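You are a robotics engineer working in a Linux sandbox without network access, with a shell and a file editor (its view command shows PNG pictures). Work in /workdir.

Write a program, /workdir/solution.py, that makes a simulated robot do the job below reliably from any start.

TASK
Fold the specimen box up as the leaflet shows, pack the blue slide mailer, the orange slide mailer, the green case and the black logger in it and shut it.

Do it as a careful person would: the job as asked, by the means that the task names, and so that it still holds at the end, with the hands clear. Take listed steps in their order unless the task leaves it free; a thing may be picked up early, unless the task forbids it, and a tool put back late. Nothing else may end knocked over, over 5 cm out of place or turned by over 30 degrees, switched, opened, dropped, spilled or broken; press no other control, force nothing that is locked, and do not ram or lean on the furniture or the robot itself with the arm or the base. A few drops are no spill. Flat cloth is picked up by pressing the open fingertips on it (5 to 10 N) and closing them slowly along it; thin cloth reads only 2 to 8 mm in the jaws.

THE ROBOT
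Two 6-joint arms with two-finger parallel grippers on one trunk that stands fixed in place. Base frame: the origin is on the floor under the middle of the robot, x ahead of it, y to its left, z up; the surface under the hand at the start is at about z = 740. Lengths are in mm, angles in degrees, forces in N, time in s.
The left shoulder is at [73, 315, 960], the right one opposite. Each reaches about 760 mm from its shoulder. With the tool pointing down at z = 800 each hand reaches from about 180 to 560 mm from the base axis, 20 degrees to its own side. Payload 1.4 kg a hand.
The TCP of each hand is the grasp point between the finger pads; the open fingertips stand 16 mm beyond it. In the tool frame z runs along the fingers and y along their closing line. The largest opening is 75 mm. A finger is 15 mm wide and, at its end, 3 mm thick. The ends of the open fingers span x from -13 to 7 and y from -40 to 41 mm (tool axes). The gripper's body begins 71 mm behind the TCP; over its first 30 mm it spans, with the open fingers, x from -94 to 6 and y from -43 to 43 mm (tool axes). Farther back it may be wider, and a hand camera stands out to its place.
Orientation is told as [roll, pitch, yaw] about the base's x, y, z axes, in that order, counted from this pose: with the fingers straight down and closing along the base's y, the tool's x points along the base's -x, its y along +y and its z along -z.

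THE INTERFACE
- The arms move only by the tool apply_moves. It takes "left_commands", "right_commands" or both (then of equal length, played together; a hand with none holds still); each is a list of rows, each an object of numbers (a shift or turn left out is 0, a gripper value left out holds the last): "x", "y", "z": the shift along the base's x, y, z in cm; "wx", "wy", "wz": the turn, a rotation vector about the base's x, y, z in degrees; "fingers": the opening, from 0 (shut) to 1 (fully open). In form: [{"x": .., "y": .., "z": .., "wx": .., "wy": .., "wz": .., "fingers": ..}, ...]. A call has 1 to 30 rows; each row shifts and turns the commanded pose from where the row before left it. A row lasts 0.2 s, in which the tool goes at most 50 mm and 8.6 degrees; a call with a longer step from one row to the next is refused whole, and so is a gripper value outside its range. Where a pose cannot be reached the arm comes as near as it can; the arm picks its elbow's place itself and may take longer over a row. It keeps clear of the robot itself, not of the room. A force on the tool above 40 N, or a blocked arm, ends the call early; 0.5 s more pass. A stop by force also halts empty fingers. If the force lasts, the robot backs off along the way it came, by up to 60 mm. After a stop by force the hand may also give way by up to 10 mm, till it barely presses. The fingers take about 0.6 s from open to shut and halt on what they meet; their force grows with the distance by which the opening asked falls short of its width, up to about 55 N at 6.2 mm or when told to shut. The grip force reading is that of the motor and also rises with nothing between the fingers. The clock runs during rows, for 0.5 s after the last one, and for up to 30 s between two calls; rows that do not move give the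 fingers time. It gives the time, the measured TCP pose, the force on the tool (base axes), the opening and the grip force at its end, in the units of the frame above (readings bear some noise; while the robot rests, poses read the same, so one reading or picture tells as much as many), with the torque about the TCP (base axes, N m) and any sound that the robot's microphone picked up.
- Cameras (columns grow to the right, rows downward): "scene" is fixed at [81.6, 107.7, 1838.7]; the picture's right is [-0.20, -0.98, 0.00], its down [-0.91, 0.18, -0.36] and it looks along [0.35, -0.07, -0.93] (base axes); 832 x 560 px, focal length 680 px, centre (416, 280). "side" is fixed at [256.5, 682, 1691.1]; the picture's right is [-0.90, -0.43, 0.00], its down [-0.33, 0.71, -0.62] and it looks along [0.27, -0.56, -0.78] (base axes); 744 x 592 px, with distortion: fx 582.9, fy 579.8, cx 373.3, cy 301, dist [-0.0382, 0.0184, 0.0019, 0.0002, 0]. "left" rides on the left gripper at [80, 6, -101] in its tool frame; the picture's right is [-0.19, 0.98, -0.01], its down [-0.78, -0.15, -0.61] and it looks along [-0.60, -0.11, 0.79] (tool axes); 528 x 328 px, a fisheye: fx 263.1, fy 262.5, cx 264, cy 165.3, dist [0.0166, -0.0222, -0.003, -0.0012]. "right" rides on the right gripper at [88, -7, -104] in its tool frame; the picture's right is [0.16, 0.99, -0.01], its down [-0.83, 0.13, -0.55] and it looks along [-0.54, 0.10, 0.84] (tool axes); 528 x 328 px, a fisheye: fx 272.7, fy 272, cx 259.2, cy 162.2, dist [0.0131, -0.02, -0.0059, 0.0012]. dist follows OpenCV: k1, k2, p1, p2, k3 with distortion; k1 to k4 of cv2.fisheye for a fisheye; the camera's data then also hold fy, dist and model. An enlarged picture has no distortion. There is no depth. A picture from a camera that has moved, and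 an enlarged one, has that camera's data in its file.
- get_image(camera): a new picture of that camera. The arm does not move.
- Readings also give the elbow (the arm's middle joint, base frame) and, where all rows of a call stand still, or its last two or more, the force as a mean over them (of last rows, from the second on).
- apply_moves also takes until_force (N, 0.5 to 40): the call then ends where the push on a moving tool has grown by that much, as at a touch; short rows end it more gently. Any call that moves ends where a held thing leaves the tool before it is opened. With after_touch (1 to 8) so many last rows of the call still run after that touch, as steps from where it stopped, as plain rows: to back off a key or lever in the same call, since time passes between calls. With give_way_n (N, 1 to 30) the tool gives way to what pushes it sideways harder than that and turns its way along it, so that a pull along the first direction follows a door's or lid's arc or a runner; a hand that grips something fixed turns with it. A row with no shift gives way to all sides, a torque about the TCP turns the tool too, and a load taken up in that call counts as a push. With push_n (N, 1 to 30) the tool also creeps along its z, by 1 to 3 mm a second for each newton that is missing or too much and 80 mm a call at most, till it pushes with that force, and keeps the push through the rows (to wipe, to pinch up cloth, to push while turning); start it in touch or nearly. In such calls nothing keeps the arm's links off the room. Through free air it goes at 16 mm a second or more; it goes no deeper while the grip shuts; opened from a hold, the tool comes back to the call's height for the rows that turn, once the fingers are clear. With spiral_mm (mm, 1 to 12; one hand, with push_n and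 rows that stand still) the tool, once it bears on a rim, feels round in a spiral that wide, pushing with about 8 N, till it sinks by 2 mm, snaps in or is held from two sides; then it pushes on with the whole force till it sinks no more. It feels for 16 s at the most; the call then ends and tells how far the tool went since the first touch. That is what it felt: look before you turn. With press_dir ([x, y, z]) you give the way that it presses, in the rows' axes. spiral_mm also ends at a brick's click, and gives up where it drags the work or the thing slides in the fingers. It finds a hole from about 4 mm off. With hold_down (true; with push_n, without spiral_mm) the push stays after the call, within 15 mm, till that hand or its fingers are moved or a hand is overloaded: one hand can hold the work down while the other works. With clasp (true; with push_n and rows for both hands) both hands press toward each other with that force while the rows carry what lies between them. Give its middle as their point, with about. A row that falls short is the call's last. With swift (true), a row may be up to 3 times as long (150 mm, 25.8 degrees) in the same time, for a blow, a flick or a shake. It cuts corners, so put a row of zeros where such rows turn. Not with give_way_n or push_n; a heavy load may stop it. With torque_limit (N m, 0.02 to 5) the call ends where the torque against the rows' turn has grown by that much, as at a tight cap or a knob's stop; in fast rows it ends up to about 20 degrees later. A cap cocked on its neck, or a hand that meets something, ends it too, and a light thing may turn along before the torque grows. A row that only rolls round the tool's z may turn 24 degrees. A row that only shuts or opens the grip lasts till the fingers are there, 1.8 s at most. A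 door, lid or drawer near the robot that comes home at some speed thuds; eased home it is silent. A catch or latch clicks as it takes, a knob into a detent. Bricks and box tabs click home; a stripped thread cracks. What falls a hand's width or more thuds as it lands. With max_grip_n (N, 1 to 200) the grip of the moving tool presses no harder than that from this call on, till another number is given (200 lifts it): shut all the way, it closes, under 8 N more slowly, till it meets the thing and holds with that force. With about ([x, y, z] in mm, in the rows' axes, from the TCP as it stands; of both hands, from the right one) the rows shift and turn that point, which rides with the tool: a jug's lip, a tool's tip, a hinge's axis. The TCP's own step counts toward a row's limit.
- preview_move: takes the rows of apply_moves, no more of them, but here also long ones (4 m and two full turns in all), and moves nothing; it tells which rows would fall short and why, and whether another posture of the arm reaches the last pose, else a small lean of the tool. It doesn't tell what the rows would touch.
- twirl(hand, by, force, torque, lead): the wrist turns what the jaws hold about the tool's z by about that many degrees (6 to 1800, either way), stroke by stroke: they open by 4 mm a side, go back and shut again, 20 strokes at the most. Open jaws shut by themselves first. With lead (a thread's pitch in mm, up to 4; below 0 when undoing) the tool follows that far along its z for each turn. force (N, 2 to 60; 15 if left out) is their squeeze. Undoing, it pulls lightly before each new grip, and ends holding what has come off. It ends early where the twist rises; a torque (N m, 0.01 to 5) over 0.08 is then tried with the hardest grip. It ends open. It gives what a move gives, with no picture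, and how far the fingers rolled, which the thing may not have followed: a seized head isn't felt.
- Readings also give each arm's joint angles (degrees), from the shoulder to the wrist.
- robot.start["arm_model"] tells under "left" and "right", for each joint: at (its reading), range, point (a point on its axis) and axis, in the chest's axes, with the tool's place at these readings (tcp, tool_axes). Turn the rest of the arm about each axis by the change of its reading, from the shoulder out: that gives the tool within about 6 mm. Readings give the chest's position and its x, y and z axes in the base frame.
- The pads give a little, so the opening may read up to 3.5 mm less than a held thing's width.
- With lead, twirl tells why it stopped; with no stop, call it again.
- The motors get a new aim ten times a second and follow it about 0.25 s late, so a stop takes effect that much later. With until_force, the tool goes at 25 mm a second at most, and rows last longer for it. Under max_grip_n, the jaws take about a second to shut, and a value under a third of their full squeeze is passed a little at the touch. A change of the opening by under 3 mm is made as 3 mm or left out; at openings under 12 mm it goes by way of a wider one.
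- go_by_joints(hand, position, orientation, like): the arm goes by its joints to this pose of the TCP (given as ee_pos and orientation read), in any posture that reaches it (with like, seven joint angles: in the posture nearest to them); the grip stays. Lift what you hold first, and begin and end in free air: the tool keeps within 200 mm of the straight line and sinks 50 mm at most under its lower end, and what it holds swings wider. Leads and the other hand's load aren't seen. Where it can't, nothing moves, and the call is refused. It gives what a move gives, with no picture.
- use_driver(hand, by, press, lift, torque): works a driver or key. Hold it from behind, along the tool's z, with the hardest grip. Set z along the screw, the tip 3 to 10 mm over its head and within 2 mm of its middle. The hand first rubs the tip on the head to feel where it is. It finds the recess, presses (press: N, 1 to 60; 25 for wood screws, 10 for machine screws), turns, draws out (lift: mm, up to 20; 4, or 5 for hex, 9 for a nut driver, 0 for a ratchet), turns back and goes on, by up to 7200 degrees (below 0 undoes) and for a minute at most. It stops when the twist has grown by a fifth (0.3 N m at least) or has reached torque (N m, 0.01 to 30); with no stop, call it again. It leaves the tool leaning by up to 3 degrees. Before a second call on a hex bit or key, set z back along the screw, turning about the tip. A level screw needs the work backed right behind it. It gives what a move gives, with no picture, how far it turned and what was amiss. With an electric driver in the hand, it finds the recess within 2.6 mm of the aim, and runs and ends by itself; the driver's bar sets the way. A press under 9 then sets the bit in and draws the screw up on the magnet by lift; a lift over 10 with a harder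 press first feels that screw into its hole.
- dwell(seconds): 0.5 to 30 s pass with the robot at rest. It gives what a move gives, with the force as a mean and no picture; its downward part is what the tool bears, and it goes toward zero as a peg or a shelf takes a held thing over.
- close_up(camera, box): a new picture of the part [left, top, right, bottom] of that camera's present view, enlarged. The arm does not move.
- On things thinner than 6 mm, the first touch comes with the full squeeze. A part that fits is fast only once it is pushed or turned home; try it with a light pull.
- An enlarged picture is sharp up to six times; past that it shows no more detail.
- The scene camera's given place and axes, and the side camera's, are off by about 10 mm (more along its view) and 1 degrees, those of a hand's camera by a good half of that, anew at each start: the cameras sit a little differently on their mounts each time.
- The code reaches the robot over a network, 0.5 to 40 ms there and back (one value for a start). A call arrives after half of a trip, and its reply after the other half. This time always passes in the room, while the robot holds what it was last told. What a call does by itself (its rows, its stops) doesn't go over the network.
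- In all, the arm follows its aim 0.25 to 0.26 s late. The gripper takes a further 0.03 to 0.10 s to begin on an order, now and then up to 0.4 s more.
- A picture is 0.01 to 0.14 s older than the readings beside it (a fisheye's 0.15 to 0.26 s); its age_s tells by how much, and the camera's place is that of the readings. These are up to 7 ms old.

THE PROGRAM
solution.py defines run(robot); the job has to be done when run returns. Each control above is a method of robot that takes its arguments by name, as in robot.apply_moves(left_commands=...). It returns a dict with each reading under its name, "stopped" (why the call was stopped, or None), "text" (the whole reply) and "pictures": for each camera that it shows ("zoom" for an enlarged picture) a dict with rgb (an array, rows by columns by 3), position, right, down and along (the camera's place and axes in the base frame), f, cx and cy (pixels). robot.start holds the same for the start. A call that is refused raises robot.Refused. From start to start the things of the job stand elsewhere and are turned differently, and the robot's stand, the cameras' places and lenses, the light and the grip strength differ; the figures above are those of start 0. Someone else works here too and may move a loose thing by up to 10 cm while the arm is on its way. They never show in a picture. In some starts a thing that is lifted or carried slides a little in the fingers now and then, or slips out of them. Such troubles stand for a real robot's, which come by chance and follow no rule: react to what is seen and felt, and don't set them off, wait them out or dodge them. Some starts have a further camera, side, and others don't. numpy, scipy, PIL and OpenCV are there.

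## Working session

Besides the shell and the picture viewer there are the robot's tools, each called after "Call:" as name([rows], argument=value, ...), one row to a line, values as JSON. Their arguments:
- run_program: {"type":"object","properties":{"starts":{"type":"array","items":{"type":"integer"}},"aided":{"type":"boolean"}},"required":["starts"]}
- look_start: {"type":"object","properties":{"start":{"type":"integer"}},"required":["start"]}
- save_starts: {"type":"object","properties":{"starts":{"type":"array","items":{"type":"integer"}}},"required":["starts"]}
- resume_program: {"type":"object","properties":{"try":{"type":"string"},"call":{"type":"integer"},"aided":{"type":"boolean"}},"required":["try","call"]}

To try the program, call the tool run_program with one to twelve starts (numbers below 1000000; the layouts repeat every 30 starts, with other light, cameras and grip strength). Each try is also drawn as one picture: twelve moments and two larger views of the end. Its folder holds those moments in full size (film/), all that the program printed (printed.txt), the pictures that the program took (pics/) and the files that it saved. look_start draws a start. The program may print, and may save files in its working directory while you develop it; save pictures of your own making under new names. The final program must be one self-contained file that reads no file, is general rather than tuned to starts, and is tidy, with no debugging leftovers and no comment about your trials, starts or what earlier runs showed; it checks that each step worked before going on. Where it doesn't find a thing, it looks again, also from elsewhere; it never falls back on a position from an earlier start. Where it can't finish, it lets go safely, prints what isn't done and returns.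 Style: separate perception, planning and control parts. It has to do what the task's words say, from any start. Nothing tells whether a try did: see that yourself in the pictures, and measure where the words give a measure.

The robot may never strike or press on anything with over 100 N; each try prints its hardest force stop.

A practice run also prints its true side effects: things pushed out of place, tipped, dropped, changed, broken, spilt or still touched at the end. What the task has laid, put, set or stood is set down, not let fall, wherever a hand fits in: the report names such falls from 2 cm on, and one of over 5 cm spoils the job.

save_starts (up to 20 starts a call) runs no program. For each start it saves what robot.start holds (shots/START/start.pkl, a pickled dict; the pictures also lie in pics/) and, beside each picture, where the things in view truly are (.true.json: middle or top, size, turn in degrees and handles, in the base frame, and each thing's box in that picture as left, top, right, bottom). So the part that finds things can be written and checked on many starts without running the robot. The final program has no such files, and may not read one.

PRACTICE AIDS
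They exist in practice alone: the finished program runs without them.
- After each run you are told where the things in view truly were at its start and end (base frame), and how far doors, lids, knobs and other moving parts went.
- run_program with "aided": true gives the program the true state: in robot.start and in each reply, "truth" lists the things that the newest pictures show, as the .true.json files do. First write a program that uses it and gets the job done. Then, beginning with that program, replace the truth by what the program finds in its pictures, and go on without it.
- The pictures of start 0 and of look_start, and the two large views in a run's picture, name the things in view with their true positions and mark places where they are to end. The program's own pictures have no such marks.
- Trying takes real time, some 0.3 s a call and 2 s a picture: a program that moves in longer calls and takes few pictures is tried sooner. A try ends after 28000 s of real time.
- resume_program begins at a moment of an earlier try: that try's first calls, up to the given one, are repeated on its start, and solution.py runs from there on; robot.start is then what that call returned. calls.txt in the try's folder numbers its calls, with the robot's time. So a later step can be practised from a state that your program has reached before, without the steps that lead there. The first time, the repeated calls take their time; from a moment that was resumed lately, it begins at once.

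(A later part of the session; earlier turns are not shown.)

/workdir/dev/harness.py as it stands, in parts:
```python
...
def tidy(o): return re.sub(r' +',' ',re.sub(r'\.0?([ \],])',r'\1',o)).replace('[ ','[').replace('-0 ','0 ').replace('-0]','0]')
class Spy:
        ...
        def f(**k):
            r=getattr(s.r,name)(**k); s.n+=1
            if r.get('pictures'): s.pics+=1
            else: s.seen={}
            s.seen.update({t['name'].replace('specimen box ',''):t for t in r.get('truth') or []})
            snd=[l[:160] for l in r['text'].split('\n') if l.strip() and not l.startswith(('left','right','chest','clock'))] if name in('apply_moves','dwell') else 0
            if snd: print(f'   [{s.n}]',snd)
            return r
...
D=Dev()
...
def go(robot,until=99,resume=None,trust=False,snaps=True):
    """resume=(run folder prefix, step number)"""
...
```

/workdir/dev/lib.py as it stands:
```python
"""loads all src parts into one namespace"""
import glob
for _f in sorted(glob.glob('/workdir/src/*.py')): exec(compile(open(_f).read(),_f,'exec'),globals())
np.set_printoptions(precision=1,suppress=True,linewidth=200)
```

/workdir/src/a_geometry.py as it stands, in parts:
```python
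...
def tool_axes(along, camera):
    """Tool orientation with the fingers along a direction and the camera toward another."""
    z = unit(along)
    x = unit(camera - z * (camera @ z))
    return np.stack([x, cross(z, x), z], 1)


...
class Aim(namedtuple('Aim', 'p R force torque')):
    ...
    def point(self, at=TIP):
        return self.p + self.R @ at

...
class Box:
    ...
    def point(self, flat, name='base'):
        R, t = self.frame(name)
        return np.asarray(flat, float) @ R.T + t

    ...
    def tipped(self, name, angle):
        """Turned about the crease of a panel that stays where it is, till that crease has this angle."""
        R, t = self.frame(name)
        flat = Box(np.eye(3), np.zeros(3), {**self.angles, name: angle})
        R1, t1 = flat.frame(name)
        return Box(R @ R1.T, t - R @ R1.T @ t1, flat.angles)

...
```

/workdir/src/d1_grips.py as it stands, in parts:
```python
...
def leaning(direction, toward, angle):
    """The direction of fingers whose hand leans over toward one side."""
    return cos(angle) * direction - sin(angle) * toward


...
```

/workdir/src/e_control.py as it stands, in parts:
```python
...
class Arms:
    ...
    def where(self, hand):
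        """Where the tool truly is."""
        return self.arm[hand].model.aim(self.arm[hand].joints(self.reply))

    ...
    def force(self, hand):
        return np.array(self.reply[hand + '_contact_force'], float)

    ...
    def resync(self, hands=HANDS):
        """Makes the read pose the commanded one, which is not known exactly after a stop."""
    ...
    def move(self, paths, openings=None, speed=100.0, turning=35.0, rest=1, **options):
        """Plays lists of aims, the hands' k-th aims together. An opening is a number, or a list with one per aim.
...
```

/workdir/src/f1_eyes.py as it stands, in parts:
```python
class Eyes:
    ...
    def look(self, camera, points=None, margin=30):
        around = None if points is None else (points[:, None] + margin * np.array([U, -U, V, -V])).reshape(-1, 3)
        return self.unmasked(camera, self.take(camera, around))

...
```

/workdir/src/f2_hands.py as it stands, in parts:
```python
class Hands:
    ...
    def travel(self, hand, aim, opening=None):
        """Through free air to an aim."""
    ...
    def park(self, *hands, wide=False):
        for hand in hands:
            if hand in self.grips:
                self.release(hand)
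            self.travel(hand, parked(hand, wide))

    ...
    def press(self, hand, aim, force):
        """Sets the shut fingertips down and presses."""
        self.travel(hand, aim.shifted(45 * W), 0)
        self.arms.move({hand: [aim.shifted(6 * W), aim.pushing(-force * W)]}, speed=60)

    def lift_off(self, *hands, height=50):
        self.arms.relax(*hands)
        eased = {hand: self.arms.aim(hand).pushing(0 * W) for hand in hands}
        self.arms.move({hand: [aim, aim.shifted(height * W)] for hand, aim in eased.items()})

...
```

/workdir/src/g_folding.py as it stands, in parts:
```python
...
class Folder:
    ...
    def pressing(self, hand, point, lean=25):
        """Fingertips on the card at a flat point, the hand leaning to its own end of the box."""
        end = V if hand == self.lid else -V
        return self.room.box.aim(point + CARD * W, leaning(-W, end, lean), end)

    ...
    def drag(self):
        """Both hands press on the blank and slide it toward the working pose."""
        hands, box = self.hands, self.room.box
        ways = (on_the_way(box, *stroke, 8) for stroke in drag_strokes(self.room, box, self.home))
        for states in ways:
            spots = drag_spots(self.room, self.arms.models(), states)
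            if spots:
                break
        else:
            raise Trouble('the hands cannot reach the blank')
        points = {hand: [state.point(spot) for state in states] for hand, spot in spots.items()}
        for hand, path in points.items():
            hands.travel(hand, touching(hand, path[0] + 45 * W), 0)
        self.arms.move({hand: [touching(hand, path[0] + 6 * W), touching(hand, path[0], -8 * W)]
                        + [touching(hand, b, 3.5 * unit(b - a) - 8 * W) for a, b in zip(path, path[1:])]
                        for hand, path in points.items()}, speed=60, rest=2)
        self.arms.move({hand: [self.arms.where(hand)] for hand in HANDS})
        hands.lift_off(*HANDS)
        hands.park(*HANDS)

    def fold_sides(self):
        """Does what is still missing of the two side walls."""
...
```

Call:
run_program(starts=[3], aided=true)

```text
start 3: the program ran to its end; ended at 477 s after 230 calls; force stops 0; side effects: none; picture: runs/046_start3/film.png
truly, at the start (base frame, mm): specimen box middle [494.0, 267.0, 735.0], turned 148.0 degrees; blue slide mailer middle [421.0, 572.0, 742.0], turned 172.0 degrees; specimen box inside top [494.0, 265.0, 736.0], turned 148.0 degrees; orange slide mailer middle [615.0, 538.0, 742.0], turned 150.0 degrees; green case middle [413.0, -144.0, 743.0], turned 61.0 degrees; black logger middle [406.0, 480.0, 741.0], turned -114.0 degrees; specimen box lid flap middle [334.0, 5.0, 735.0], turned to 0.0 degrees (shut 90.0, open 0.0); specimen box right lid wing middle [292.0, 141.0, 735.0], turned to 0.0 degrees (shut 90.0, open 0.0); specimen box lid middle [385.0, 88.0, 735.0], turned to 0.0 degrees (shut 90.0, open 0.0); specimen box left lid wing middle [474.0,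 30.0, 735.0], turned to 0.0 degrees (shut 90.0, open 0.0); specimen box right back ear middle [339.0, 237.0, 735.0], turned to 0.0 degrees (shut 90.0, open 0.0); specimen box right front ear middle [451.0, 420.0, 735.0], turned to -0.0 degrees (shut 90.0, open 0.0); specimen box right side middle [395.0, 328.0, 735.0], turned to 0.0 degrees (shut 90.0, open 0.0); specimen box back wall middle [438.0, 175.0, 735.0], turned to -0.0 degrees (shut 90.0, open 0.0); specimen box left back ear middle [538.0, 115.0, 735.0], turned to 0.0 degrees (shut 90.0, open 0.0); specimen box front wall middle [551.0, 358.0, 735.0], turned to -0.0 degrees (shut 90.0, open 0.0)
truly, at the end (base frame, mm): specimen box middle [395.0, -5.0, 735.0], turned -180.0 degrees; blue slide mailer middle [421.0, 572.0, 742.0], turned 172.0 degrees; specimen box inside top [395.0, -7.0, 736.0], turned -180.0 degrees; orange slide mailer middle [615.0, 538.0, 742.0], turned 150.0 degrees; green case middle [634.0, -199.0, 743.0], turned 10.0 degrees; black logger middle [406.0, 480.0, 741.0], turned -114.0 degrees; specimen box lid flap middle [397.0, -312.0, 739.0], turned to -0.1 degrees (shut 90.0, open 0.0); specimen box right lid wing middle [290.0, -218.0, 738.0], turned to 0.0 degrees (shut 90.0, open 0.0); specimen box lid middle [396.0, -214.0, 738.0], turned to -1.6 degrees (shut 90.0, open 0.0); specimen box inner wall middle [394.0, 160.0, 735.0], turned to -0.0 degrees (shut 90.0, open 0.0); specimen box right back ear middle [298.0, -112.0, 760.0], turned to -8.6 degrees (shut 90.0, open 0.0); specimen box right front ear middle [296.0, 102.0, 760.0], turned to -8.3 degrees (shut 90.0, open 0.0); specimen box left lid wing middle [503.0, -217.0, 738.0], turned to 1.3 degrees (shut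 90.0, open 0.0); specimen box wall top middle [394.0, 131.0, 735.0], turned to 0.1 degrees (shut 90.0, open 0.0); specimen box back wall middle [396.0, -112.0, 736.0], turned to 2.3 degrees (shut 90.0, open 0.0); specimen box front wall middle [394.0, 102.0, 735.0], turned to 0.3 degrees (shut 90.0, open 0.0)
truly, parts that move: specimen box lid flap turns from 90 (shut) to 0 (open) degrees: 0 at the start, -0.1 to 0 on the way, -0.1 at the end; specimen box right lid wing turns from 90 (shut) to 0 (open) degrees: 0 at the start, 0 to 0 on the way, 0 at the end; specimen box lid turns from 90 (shut) to 0 (open) degrees: 0 at the start, -1.6 to 1.1 on the way, -1.6 at the end; specimen box left lid wing turns from 90 (shut) to 0 (open) degrees: 0 at the start, 0 to 1.3 on the way, 1.3 at the end; specimen box right back ear turns from 90 (shut) to 0 (open) degrees: 0 at the start, -20.1 to 0 on the way, -8.6 at the end; specimen box right front ear turns from 90 (shut) to 0 (open) degrees: -0 at the start, -19.8 to -0 on the way, -8.3 at the end; specimen box right side turns from 90 (shut) to 0 (open) degrees: 0 at the start, 0 to 144.8 on the way, 84.9 at the end; specimen box back wall turns from 90 (shut) to 0 (open) degrees: -0 at the start, -0 to 18.8 on the way, 2.3 at the end
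```

```bash
cd /workdir && dev/o 045
```

```text
ls: cannot access '/workdir/runs/045_start*': No such file or directory
```

```bash
cd /workdir && dev/o 046
```

```text
##### 046_start3
[83|144s|p29] see: 1111/0.79 v3
box [495 268 734] gauge [1 1 -1] 0.5 edge 236 home 395 lid right items [3 0 0] [3 -1 0] [-4 2 0] [1 0 1]
== 0 bring the blank into reach: call 84 (140s real)
[95|166s|p35] gripped: |r e[-3 4 -3] F[0 0 1] g34
[100|173s|p36] set down: |r e[-3 -4 -2] F[-1 0 2] g34
[107|184s|p39] see: 910/0.97 v3
[118|210s|p43] see: 585/0.10 v3 ERR [56 76] -18.1 tilt 0 moved [1 -8] 3 front=112!0 back=118!0 fbe=6? fw=-5? ns=-14!0 nfe=95!0 nbe=121!0 nw=-12?
[122|210s|p47] see: 987/0.99 v3
[133|236s|p51] see: 1119/0.13 v3 ERR [14 104] -12.1 tilt 0 moved [-16 16] -4 front=107!0 back=21? lid=-12!0 flap=-6!0 ns=-10!0 nbe=-17? nw=8!0
[137|236s|p55] see: 948/1.00 v3 ERR [-1 1] -0.3 tilt 0 moved [-3 -3] 1
[148|261s|p59] see: 1004/0.23 v3 ERR [0 63] -0.8 tilt 0 moved [-4 -15] 1 front=-9!0 ridge=-12!0 inner=-4!0 ffe=100? fbe=6? fw=-14!0 nfe=46!0 nw=-8!0
[152|261s|p63] see: 933/1.00 v3 ERR [-2 2] -0.5 tilt 0
[163|285s|p67] see: 922/0.99 v3 ERR [-2 1] -0.8 tilt 0 moved [-4 -17] 1
== 1 fold up the side walls: call 163 (290s real)
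[169|304s|p68] lift: off[3 -1] 1 |l e[-7 0 -3] F[0 2 22] g0 |r e[24 4 9] F[0 0 -1] g65
[171|306s|p69] lift: off[3 -1] 1 |l e[-7 0 -3] F[0 0 21] g0 |r e[23 -2 5] F[0 1 0] g30
Trying to fold up the side walls: the blank slipped off the finger.
[173|308s|p70] trouble: off[3 -1] 1 |l e[-7 0 -3] F[0 0 21] g0 |r e[21 1 1] F[0 0 0] g0
[183|324s|p73] see: 936/1.00 v3 ERR [-3 2] -0.8 tilt 0 moved [-4 2] 1
[189|343s|p74] lift: off[14 -2] 1 t28 back=8 fs=28 ns=5 |l e[-6 2 -3] F[-1 0 24] g0 |r e[1 -2 0] F[-3 -1 0] g64
[191|345s|p75] lift: off[36 0] 0 t50 back=18 fs=49 ns=11 |l e[-6 2 -3] F[-1 0 23] g0 |r e[-14 -8 0] F[-5 0 2] g30
[194|363s|p76] pinched: off[5 -1] 0 t50 ns=33 |l e[-6 2 -3] F[0 1 20] g0 |r e[5 -4 0] F[-2 0 2] g2
[200|376s|p77] down: off[16 3] 2 back=3 fs=23 ns=77 |r e[8 3 7] F[1 0 2] g2
[202|379s|p78] over: off[11 7] 2 ns=143 nfe=-11 nbe=-11 |r e[7 5 11] F[0 -1 4] g3
[207|416s|p79] near: off[13 9] 0 ns=84 nfe=-8 nbe=-9 |r e[8 10 8] F[1 0 2] g2
[210|416s|p82] see: 692/0.87 v3 ERR [-3 2] -0.2 tilt 0 moved [10 10] -1 fs=22 ns=85 nfe=-8 nbe=-2!-9 nw=5!0
[218|433s|p83] far pinched: off[2 -2] 1 fs=88 |l e[-1 -1 0] F[1 0 3] g3
[220|436s|p84] over: off[3 -7] 0 t2 fs=144 ffe=-12 fbe=-13 |l e[2 -6 9] F[-1 1 4] g4
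[226|473s|p85] far: off[3 -5] 1 fs=89 |l e[0 2 -4] F[0 0 0] g30
[230|477s|p88] see: 1115/0.79 v3 ERR [-3 2] -0.1 tilt 0 inner=4!0 fs=87? ffe=-14? fbe=-14? ns=86?
== 2 fold in the front ears: call 230 (525s real)
```

```bash
cd /workdir && python3 - <<'EOF'
p='src/g_folding.py'; s=open(p).read()
s=s.replace("""        hands.lift_off(*HANDS)
        hands.park(*HANDS)
""","""        hands.lift_off(*HANDS)
        self.room.box = states[-1]
        hands.park(*HANDS)
""")
open(p,'w').write(s)
EOF
cat > solution.py <<'EOF'
import sys; sys.path.insert(0,'/workdir/dev')
from harness import *
def run(robot):
    go(robot,until=1,resume=('046_start3',1))
    job=D.job; f=job.folder; hands,arms,hand=job.hands,job.arms,f.lid; arms.resync()
    hands.press(f.front, f.pressing(f.front, vec(124, 0, 0), 35), 20); job.eyes.see(); box=job.room.box
    for down,push,tilt,lean in [(2.5,7,6,20),(2.5,7,6,20),(5,7,6,20),(5,10,6,20),(5,7,15,20),(5,7,0,20),(5,7,6,5),(5,7,15,5),(5,7,25,5)]:
        def pad_at(angle, overlap=0.0, push=0.0, lift=0.0, gap=0.0):
            edge = box.tipped('far side', angle).point(vec(-142.3, 5, -CARD), 'near side')
            R = tool_axes(box.way(leaning(leaning(-W, -U, tilt), V, lean)), box.way(V))
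            at = TIP + vec(6, -np.sign(R[:, 1] @ box.way(U)) * 75 / 2, 0)
            return Aim.of(edge + overlap * R[:, 2] - gap * box.way(U), R, at, box.way(vec(push, 0, lift)))
        o=f'{down,push,tilt,lean}'
        def tell():
            e=arms.where(hand).point()-arms.aim(hand).point(); T=arms.robot.seen
            return f" e{e[::2].round(1)}F{arms.force(hand)[::2].round()} z{T['right side']['centre'][2]-735:.0f}"
        try:
            hands.travel(hand, pad_at(0, -40, gap=14), FULL_OPENING)
            arms.move({hand: [pad_at(0, -5, gap=14), pad_at(0, 1, 0, -down, gap=14)]}, speed=40); o+=tell()
            arms.move({hand: [pad_at(0, 1, 2, -down), pad_at(0, 1, push, -down*.8)]}, speed=40); o+=tell()
            job.eyes.look(hand,np.array([box.point(vec(-142,5,0))]),40)
            for A in ((2,),(4,),(6,8)):
                arms.move({hand:[pad_at(a,1,push-1,.13*a) for a in A]}); o+=tell()
            arms.move({hand:[pad_at(1,1,3,0),pad_at(1,1,0,0,gap=14),pad_at(0,-40,gap=14)]})
        except Trouble as t: o+=str(t)
        print(tidy(o))
EOF
```

```text
(no output)
```

Call:
resume_program(try="046_start3", call=163, aided=true)

```text
start 3: the program ran to its end; ended at 365 s after 63 calls; force stops 0; side effects: referral left side is still touched; picture: runs/047_start3/film.png
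truly, at the start (base frame, mm): specimen box middle [494.0, 267.0, 735.0], turned 148.0 degrees; blue slide mailer middle [421.0, 572.0, 742.0], turned 172.0 degrees; specimen box inside top [494.0, 265.0, 736.0], turned 148.0 degrees; orange slide mailer middle [615.0, 538.0, 742.0], turned 150.0 degrees; green case middle [413.0, -144.0, 743.0], turned 61.0 degrees; black logger middle [406.0, 480.0, 741.0], turned -114.0 degrees; specimen box lid flap middle [334.0, 5.0, 735.0], turned to 0.0 degrees (shut 90.0, open 0.0); specimen box right lid wing middle [292.0, 141.0, 735.0], turned to 0.0 degrees (shut 90.0, open 0.0); specimen box lid middle [385.0, 88.0, 735.0], turned to 0.0 degrees (shut 90.0, open 0.0); specimen box left lid wing middle [474.0, 30.0, 735.0], turned to 0.0 degrees (shut 90.0, open 0.0); specimen box right back ear middle [339.0, 237.0, 735.0], turned to 0.0 degrees (shut 90.0, open 0.0); specimen box right front ear middle [451.0, 420.0, 735.0], turned to -0.0 degrees (shut 90.0, open 0.0); specimen box right side middle [395.0, 328.0, 735.0], turned to 0.0 degrees (shut 90.0, open 0.0); specimen box back wall middle [438.0, 175.0, 735.0], turned to -0.0 degrees (shut 90.0, open 0.0); specimen box left back ear middle [538.0, 115.0, 735.0], turned to 0.0 degrees (shut 90.0, open 0.0); specimen box front wall middle [551.0, 358.0, 735.0], turned to -0.0 degrees (shut 90.0, open 0.0)
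truly, at the end (base frame, mm): specimen box middle [397.0, 2.0, 735.0], turned 180.0 degrees; blue slide mailer middle [421.0, 572.0, 742.0], turned 172.0 degrees; specimen box inside top [397.0, 0.0, 736.0], turned 180.0 degrees; orange slide mailer middle [615.0, 538.0, 742.0], turned 150.0 degrees; green case middle [634.0, -199.0, 743.0], turned 10.0 degrees; black logger middle [406.0, 480.0, 741.0], turned -114.0 degrees; specimen box left side middle [514.0, 1.0, 735.0], turned to -0.0 degrees (shut 90.0, open 0.0); specimen box right side middle [280.0, 2.0, 735.0], turned to 0.0 degrees (shut 90.0, open 0.0); specimen box left front ear middle [515.0, 109.0, 735.0], turned to 0.1 degrees (shut 90.0, open 0.0); specimen box left back ear middle [514.0, -106.0, 735.0], turned to 0.1 degrees (shut 90.0, open 0.0); specimen box right back ear middle [280.0, -105.0, 735.0], turned to -0.0 degrees (shut 90.0, open 0.0); specimen box right front ear middle [281.0, 110.0, 735.0], turned to 0.0 degrees (shut 90.0, open 0.0); specimen box front wall middle [398.0, 109.0, 735.0], turned to -0.0 degrees (shut 90.0, open 0.0); specimen box back wall middle [397.0, -106.0, 735.0], turned to 0.0 degrees (shut 90.0, open 0.0); specimen box wall top middle [398.0, 138.0, 735.0], turned to 0.1 degrees (shut 90.0, open 0.0); specimen box inner wall middle [398.0, 166.0, 735.0], turned to -0.0 degrees (shut 90.0, open 0.0)
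truly, parts that move: specimen box lid flap turns from 90 (shut) to 0 (open) degrees: 0 at the start, 0 to 0 on the way, 0 at the end; specimen box right lid wing turns from 90 (shut) to 0 (open) degrees: 0 at the start, 0 to 0 on the way, 0 at the end; specimen box lid turns from 90 (shut) to 0 (open) degrees: 0 at the start, 0 to 0 on the way, -0 at the end; specimen box left lid wing turns from 90 (shut) to 0 (open) degrees: 0 at the start, 0 to 0 on the way, 0 at the end; specimen box right back ear turns from 90 (shut) to 0 (open) degrees: 0 at the start, 0 to 0 on the way, -0 at the end; specimen box right front ear turns from 90 (shut) to 0 (open) degrees: -0 at the start, -0 to -0 on the way, 0 at the end; specimen box right side turns from 90 (shut) to 0 (open) degrees: 0 at the start, 0 to 0 on the way, 0 at the end; specimen box back wall turns from 90 (shut) to 0 (open) degrees: -0 at the start, -0 to -0 on the way, 0 at the end
```

```bash
cd /workdir && dev/o 047; ls runs/047*/pics | grep png | tr '\n' ' '
```

```text
##### 047_start3
== 1 fold up the side walls: call 163 (0s real)
[170|294s|p3] see: 672/0.98 v3 ERR [-3 1] -0.8 tilt 0 fw=5!0
(2.5, 7, 6, 20) e[-1.6 -3.7]F[0 1] z0 e[46.2 10.1]F[0 0] z0 e[45.8 15.7]F[0 -2] z0 e[44.8 16.5]F[0 0] z0 e[44.2 18.7]F[0 -1] z0
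(2.5, 7, 6, 20) e[-1.8 -3.1]F[0 1] z0 e[43.4 9.3]F[0 -1] z0 e[44.1 18.1]F[1 -1] z0 e[43.8 17.8]F[0 -2] z0 e[43.8 17.8]F[1 -1] z0
(5, 7, 6, 20) e[-5.8 -9.1]F[-1 1] z0 e[43 6.9]F[-1 0] z0 e[44.6 17.2]F[0 -1] z0 e[44.2 17.4]F[0 0] z0 e[43.7 18.7]F[0 0] z0
(5, 10, 6, 20) e[-3.2 -7.6]F[1 0] z0 e[63.4 15.6]F[0 0] z0 e[65 27.5]F[0 0] z0 e[65 28.7]F[0 0] z0 e[64.3 29.6]F[1 -1] z0
(5, 7, 15, 20) e[-7.2 -9.5]F[0 -1] z0 e[34 7]F[-1 0] z0 e[38.9 19.7]F[0 0] z0 e[39.3 20.7]F[1 -1] z0 e[39.5 21.6]F[1 -1] z0
(5, 7, 0, 20) e[-3.6 -8.4]F[0 0] z0 e[45.3 3.9]F[0 0] z0 e[46 13.2]F[-1 0] z0 e[46.2 14.1]F[0 0] z0 e[43.6 14.7]F[0 0] z0
(5, 7, 6, 5)a move ended early: out of reach
(5, 7, 15, 5) e[-3.7 -10.6]F[0 -1] z0 e[34.6 4.1]F[-1 0] z0 e[34.1 13.8]F[1 -2] z0a move ended early: out of reach
(5, 7, 25, 5)a move ended early: out of reach
195_zoom.png 200_zoom.png 201_left.png 202_zoom.png 207_zoom.png 214_zoom.png 222_zoom.png 229_zoom.png 238_zoom.png 246_zoom.png 257_zoom.png 
```

```bash
cd /workdir && wc -l src/*.py && ls dev runs | head -120
```

```text
Run022 (resume 020@10): walls+4 ears OK (call 92 = before raise_front, 112 = before roll_front). Lift got 15mm lag at 54deg (cause?). raise_front OK. roll_front FAILED: front wall went to 95 (stop), ears pushed to 120, inner wall landed on ears.
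Roll failure analysis: with sides at 80 the front wall passes between them and levers ears in. Need sides >=86 (pinch to 146deg; ears bend back ~2.7deg/deg past 133; near wall needs blank yawed +20). Ridge crease folds first, inner stays ~14 until ridge is down. Keep >=8deg joint-limit margin (offsets).
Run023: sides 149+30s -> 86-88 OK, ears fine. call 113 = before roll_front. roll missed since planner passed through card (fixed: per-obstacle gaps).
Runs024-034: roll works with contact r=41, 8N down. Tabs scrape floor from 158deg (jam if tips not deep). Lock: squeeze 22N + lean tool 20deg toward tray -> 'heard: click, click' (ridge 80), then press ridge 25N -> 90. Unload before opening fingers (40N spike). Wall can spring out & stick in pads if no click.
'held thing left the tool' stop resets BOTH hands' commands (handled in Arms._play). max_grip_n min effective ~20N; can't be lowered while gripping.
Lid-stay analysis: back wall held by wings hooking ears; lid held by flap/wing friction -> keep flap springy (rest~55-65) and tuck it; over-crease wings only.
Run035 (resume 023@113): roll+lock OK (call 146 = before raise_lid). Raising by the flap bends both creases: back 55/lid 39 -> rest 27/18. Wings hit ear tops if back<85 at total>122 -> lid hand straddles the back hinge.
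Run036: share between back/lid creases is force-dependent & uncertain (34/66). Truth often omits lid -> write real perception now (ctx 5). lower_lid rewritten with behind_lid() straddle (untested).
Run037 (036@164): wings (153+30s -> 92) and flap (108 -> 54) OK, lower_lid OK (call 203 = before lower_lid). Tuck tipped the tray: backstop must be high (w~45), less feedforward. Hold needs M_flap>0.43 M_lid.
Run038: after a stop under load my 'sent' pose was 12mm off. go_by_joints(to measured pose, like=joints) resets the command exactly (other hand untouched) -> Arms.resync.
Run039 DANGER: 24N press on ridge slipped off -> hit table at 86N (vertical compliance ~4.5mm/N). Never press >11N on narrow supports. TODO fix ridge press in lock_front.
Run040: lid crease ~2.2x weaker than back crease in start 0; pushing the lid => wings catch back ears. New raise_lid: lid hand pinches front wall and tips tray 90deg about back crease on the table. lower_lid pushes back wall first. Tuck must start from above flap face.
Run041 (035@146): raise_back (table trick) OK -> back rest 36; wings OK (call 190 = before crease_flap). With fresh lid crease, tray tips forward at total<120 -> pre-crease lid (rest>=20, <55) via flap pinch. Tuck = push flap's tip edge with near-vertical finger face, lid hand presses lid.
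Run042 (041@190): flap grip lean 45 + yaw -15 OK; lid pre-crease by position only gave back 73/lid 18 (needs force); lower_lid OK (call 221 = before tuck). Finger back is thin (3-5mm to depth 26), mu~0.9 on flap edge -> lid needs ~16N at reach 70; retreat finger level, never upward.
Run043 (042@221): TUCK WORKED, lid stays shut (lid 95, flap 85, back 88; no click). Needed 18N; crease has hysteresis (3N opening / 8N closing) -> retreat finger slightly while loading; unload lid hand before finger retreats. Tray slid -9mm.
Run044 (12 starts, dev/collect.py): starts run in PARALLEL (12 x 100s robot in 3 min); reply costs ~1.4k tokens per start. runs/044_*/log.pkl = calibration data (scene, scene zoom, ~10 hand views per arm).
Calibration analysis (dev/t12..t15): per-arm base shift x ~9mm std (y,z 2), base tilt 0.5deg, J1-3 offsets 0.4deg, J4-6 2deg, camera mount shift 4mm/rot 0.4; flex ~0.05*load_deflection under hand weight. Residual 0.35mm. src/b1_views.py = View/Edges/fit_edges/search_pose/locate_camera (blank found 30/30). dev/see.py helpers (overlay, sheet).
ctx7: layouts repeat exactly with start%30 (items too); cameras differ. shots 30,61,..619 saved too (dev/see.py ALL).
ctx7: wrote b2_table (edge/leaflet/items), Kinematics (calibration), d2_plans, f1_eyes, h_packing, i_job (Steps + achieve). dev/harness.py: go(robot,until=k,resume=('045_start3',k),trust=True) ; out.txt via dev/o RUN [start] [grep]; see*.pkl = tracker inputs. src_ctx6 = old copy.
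   350 src/a_geometry.py
   313 src/b1_views.py
   127 src/b2_table.py
   147 src/c_clearance.py
    76 src/d1_grips.py
   181 src/d2_plans.py
   206 src/e_control.py
   129 src/f1_eyes.py
   101 src/f2_hands.py
   384 src/g_folding.py
   124 src/h_packing.py
   108 src/i_job.py
  2246 total
dev:
__pycache__
cal0.py
coll.py
collect.py
d1.py
d2.py
dry.py
e016.py
e017.py
fit0.py
fitcoll.py
grip.py
harness.py
kin.py
lib.py
m
mont.py
o
oo
rect.py
rig.py
see.py
t1.py
t10.py
t11.py
t12.py
t13.py
t14.py
t15.py
t16.py
t17.py
t18.py
t19.py
t2.py
t20.py
t21.py
t22.py
t23.py
t24.py
t3.py
t4.py
t5.py
t6.py
t7.py
t8.py
t9.py
top.py
util.py

runs:
003_start0
004_start0
005_start0
006_start0
007_start0
008_start0
009_start0
010_start0
011_start0
012_start0
013_start0
014_start0
015_start0
016_start0
017_start0
018_start0
019_start0
020_start0
021_start0
022_start0
023_start0
024_start0
025_start0
026_start0
027_start0
028_start0
029_start0
030_start0
031_start0
032_start0
033_start0
034_start0
035_start0
036_start0
037_start0
038_start0
039_start0
040_start0
041_start0
042_start0
043_start0
044_start0
044_start1
044_start12
044_start13
044_start18
044_start2
044_start21
044_start23
044_start3
044_start5
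044_start7
044_start8
046_start3
047_start3
```

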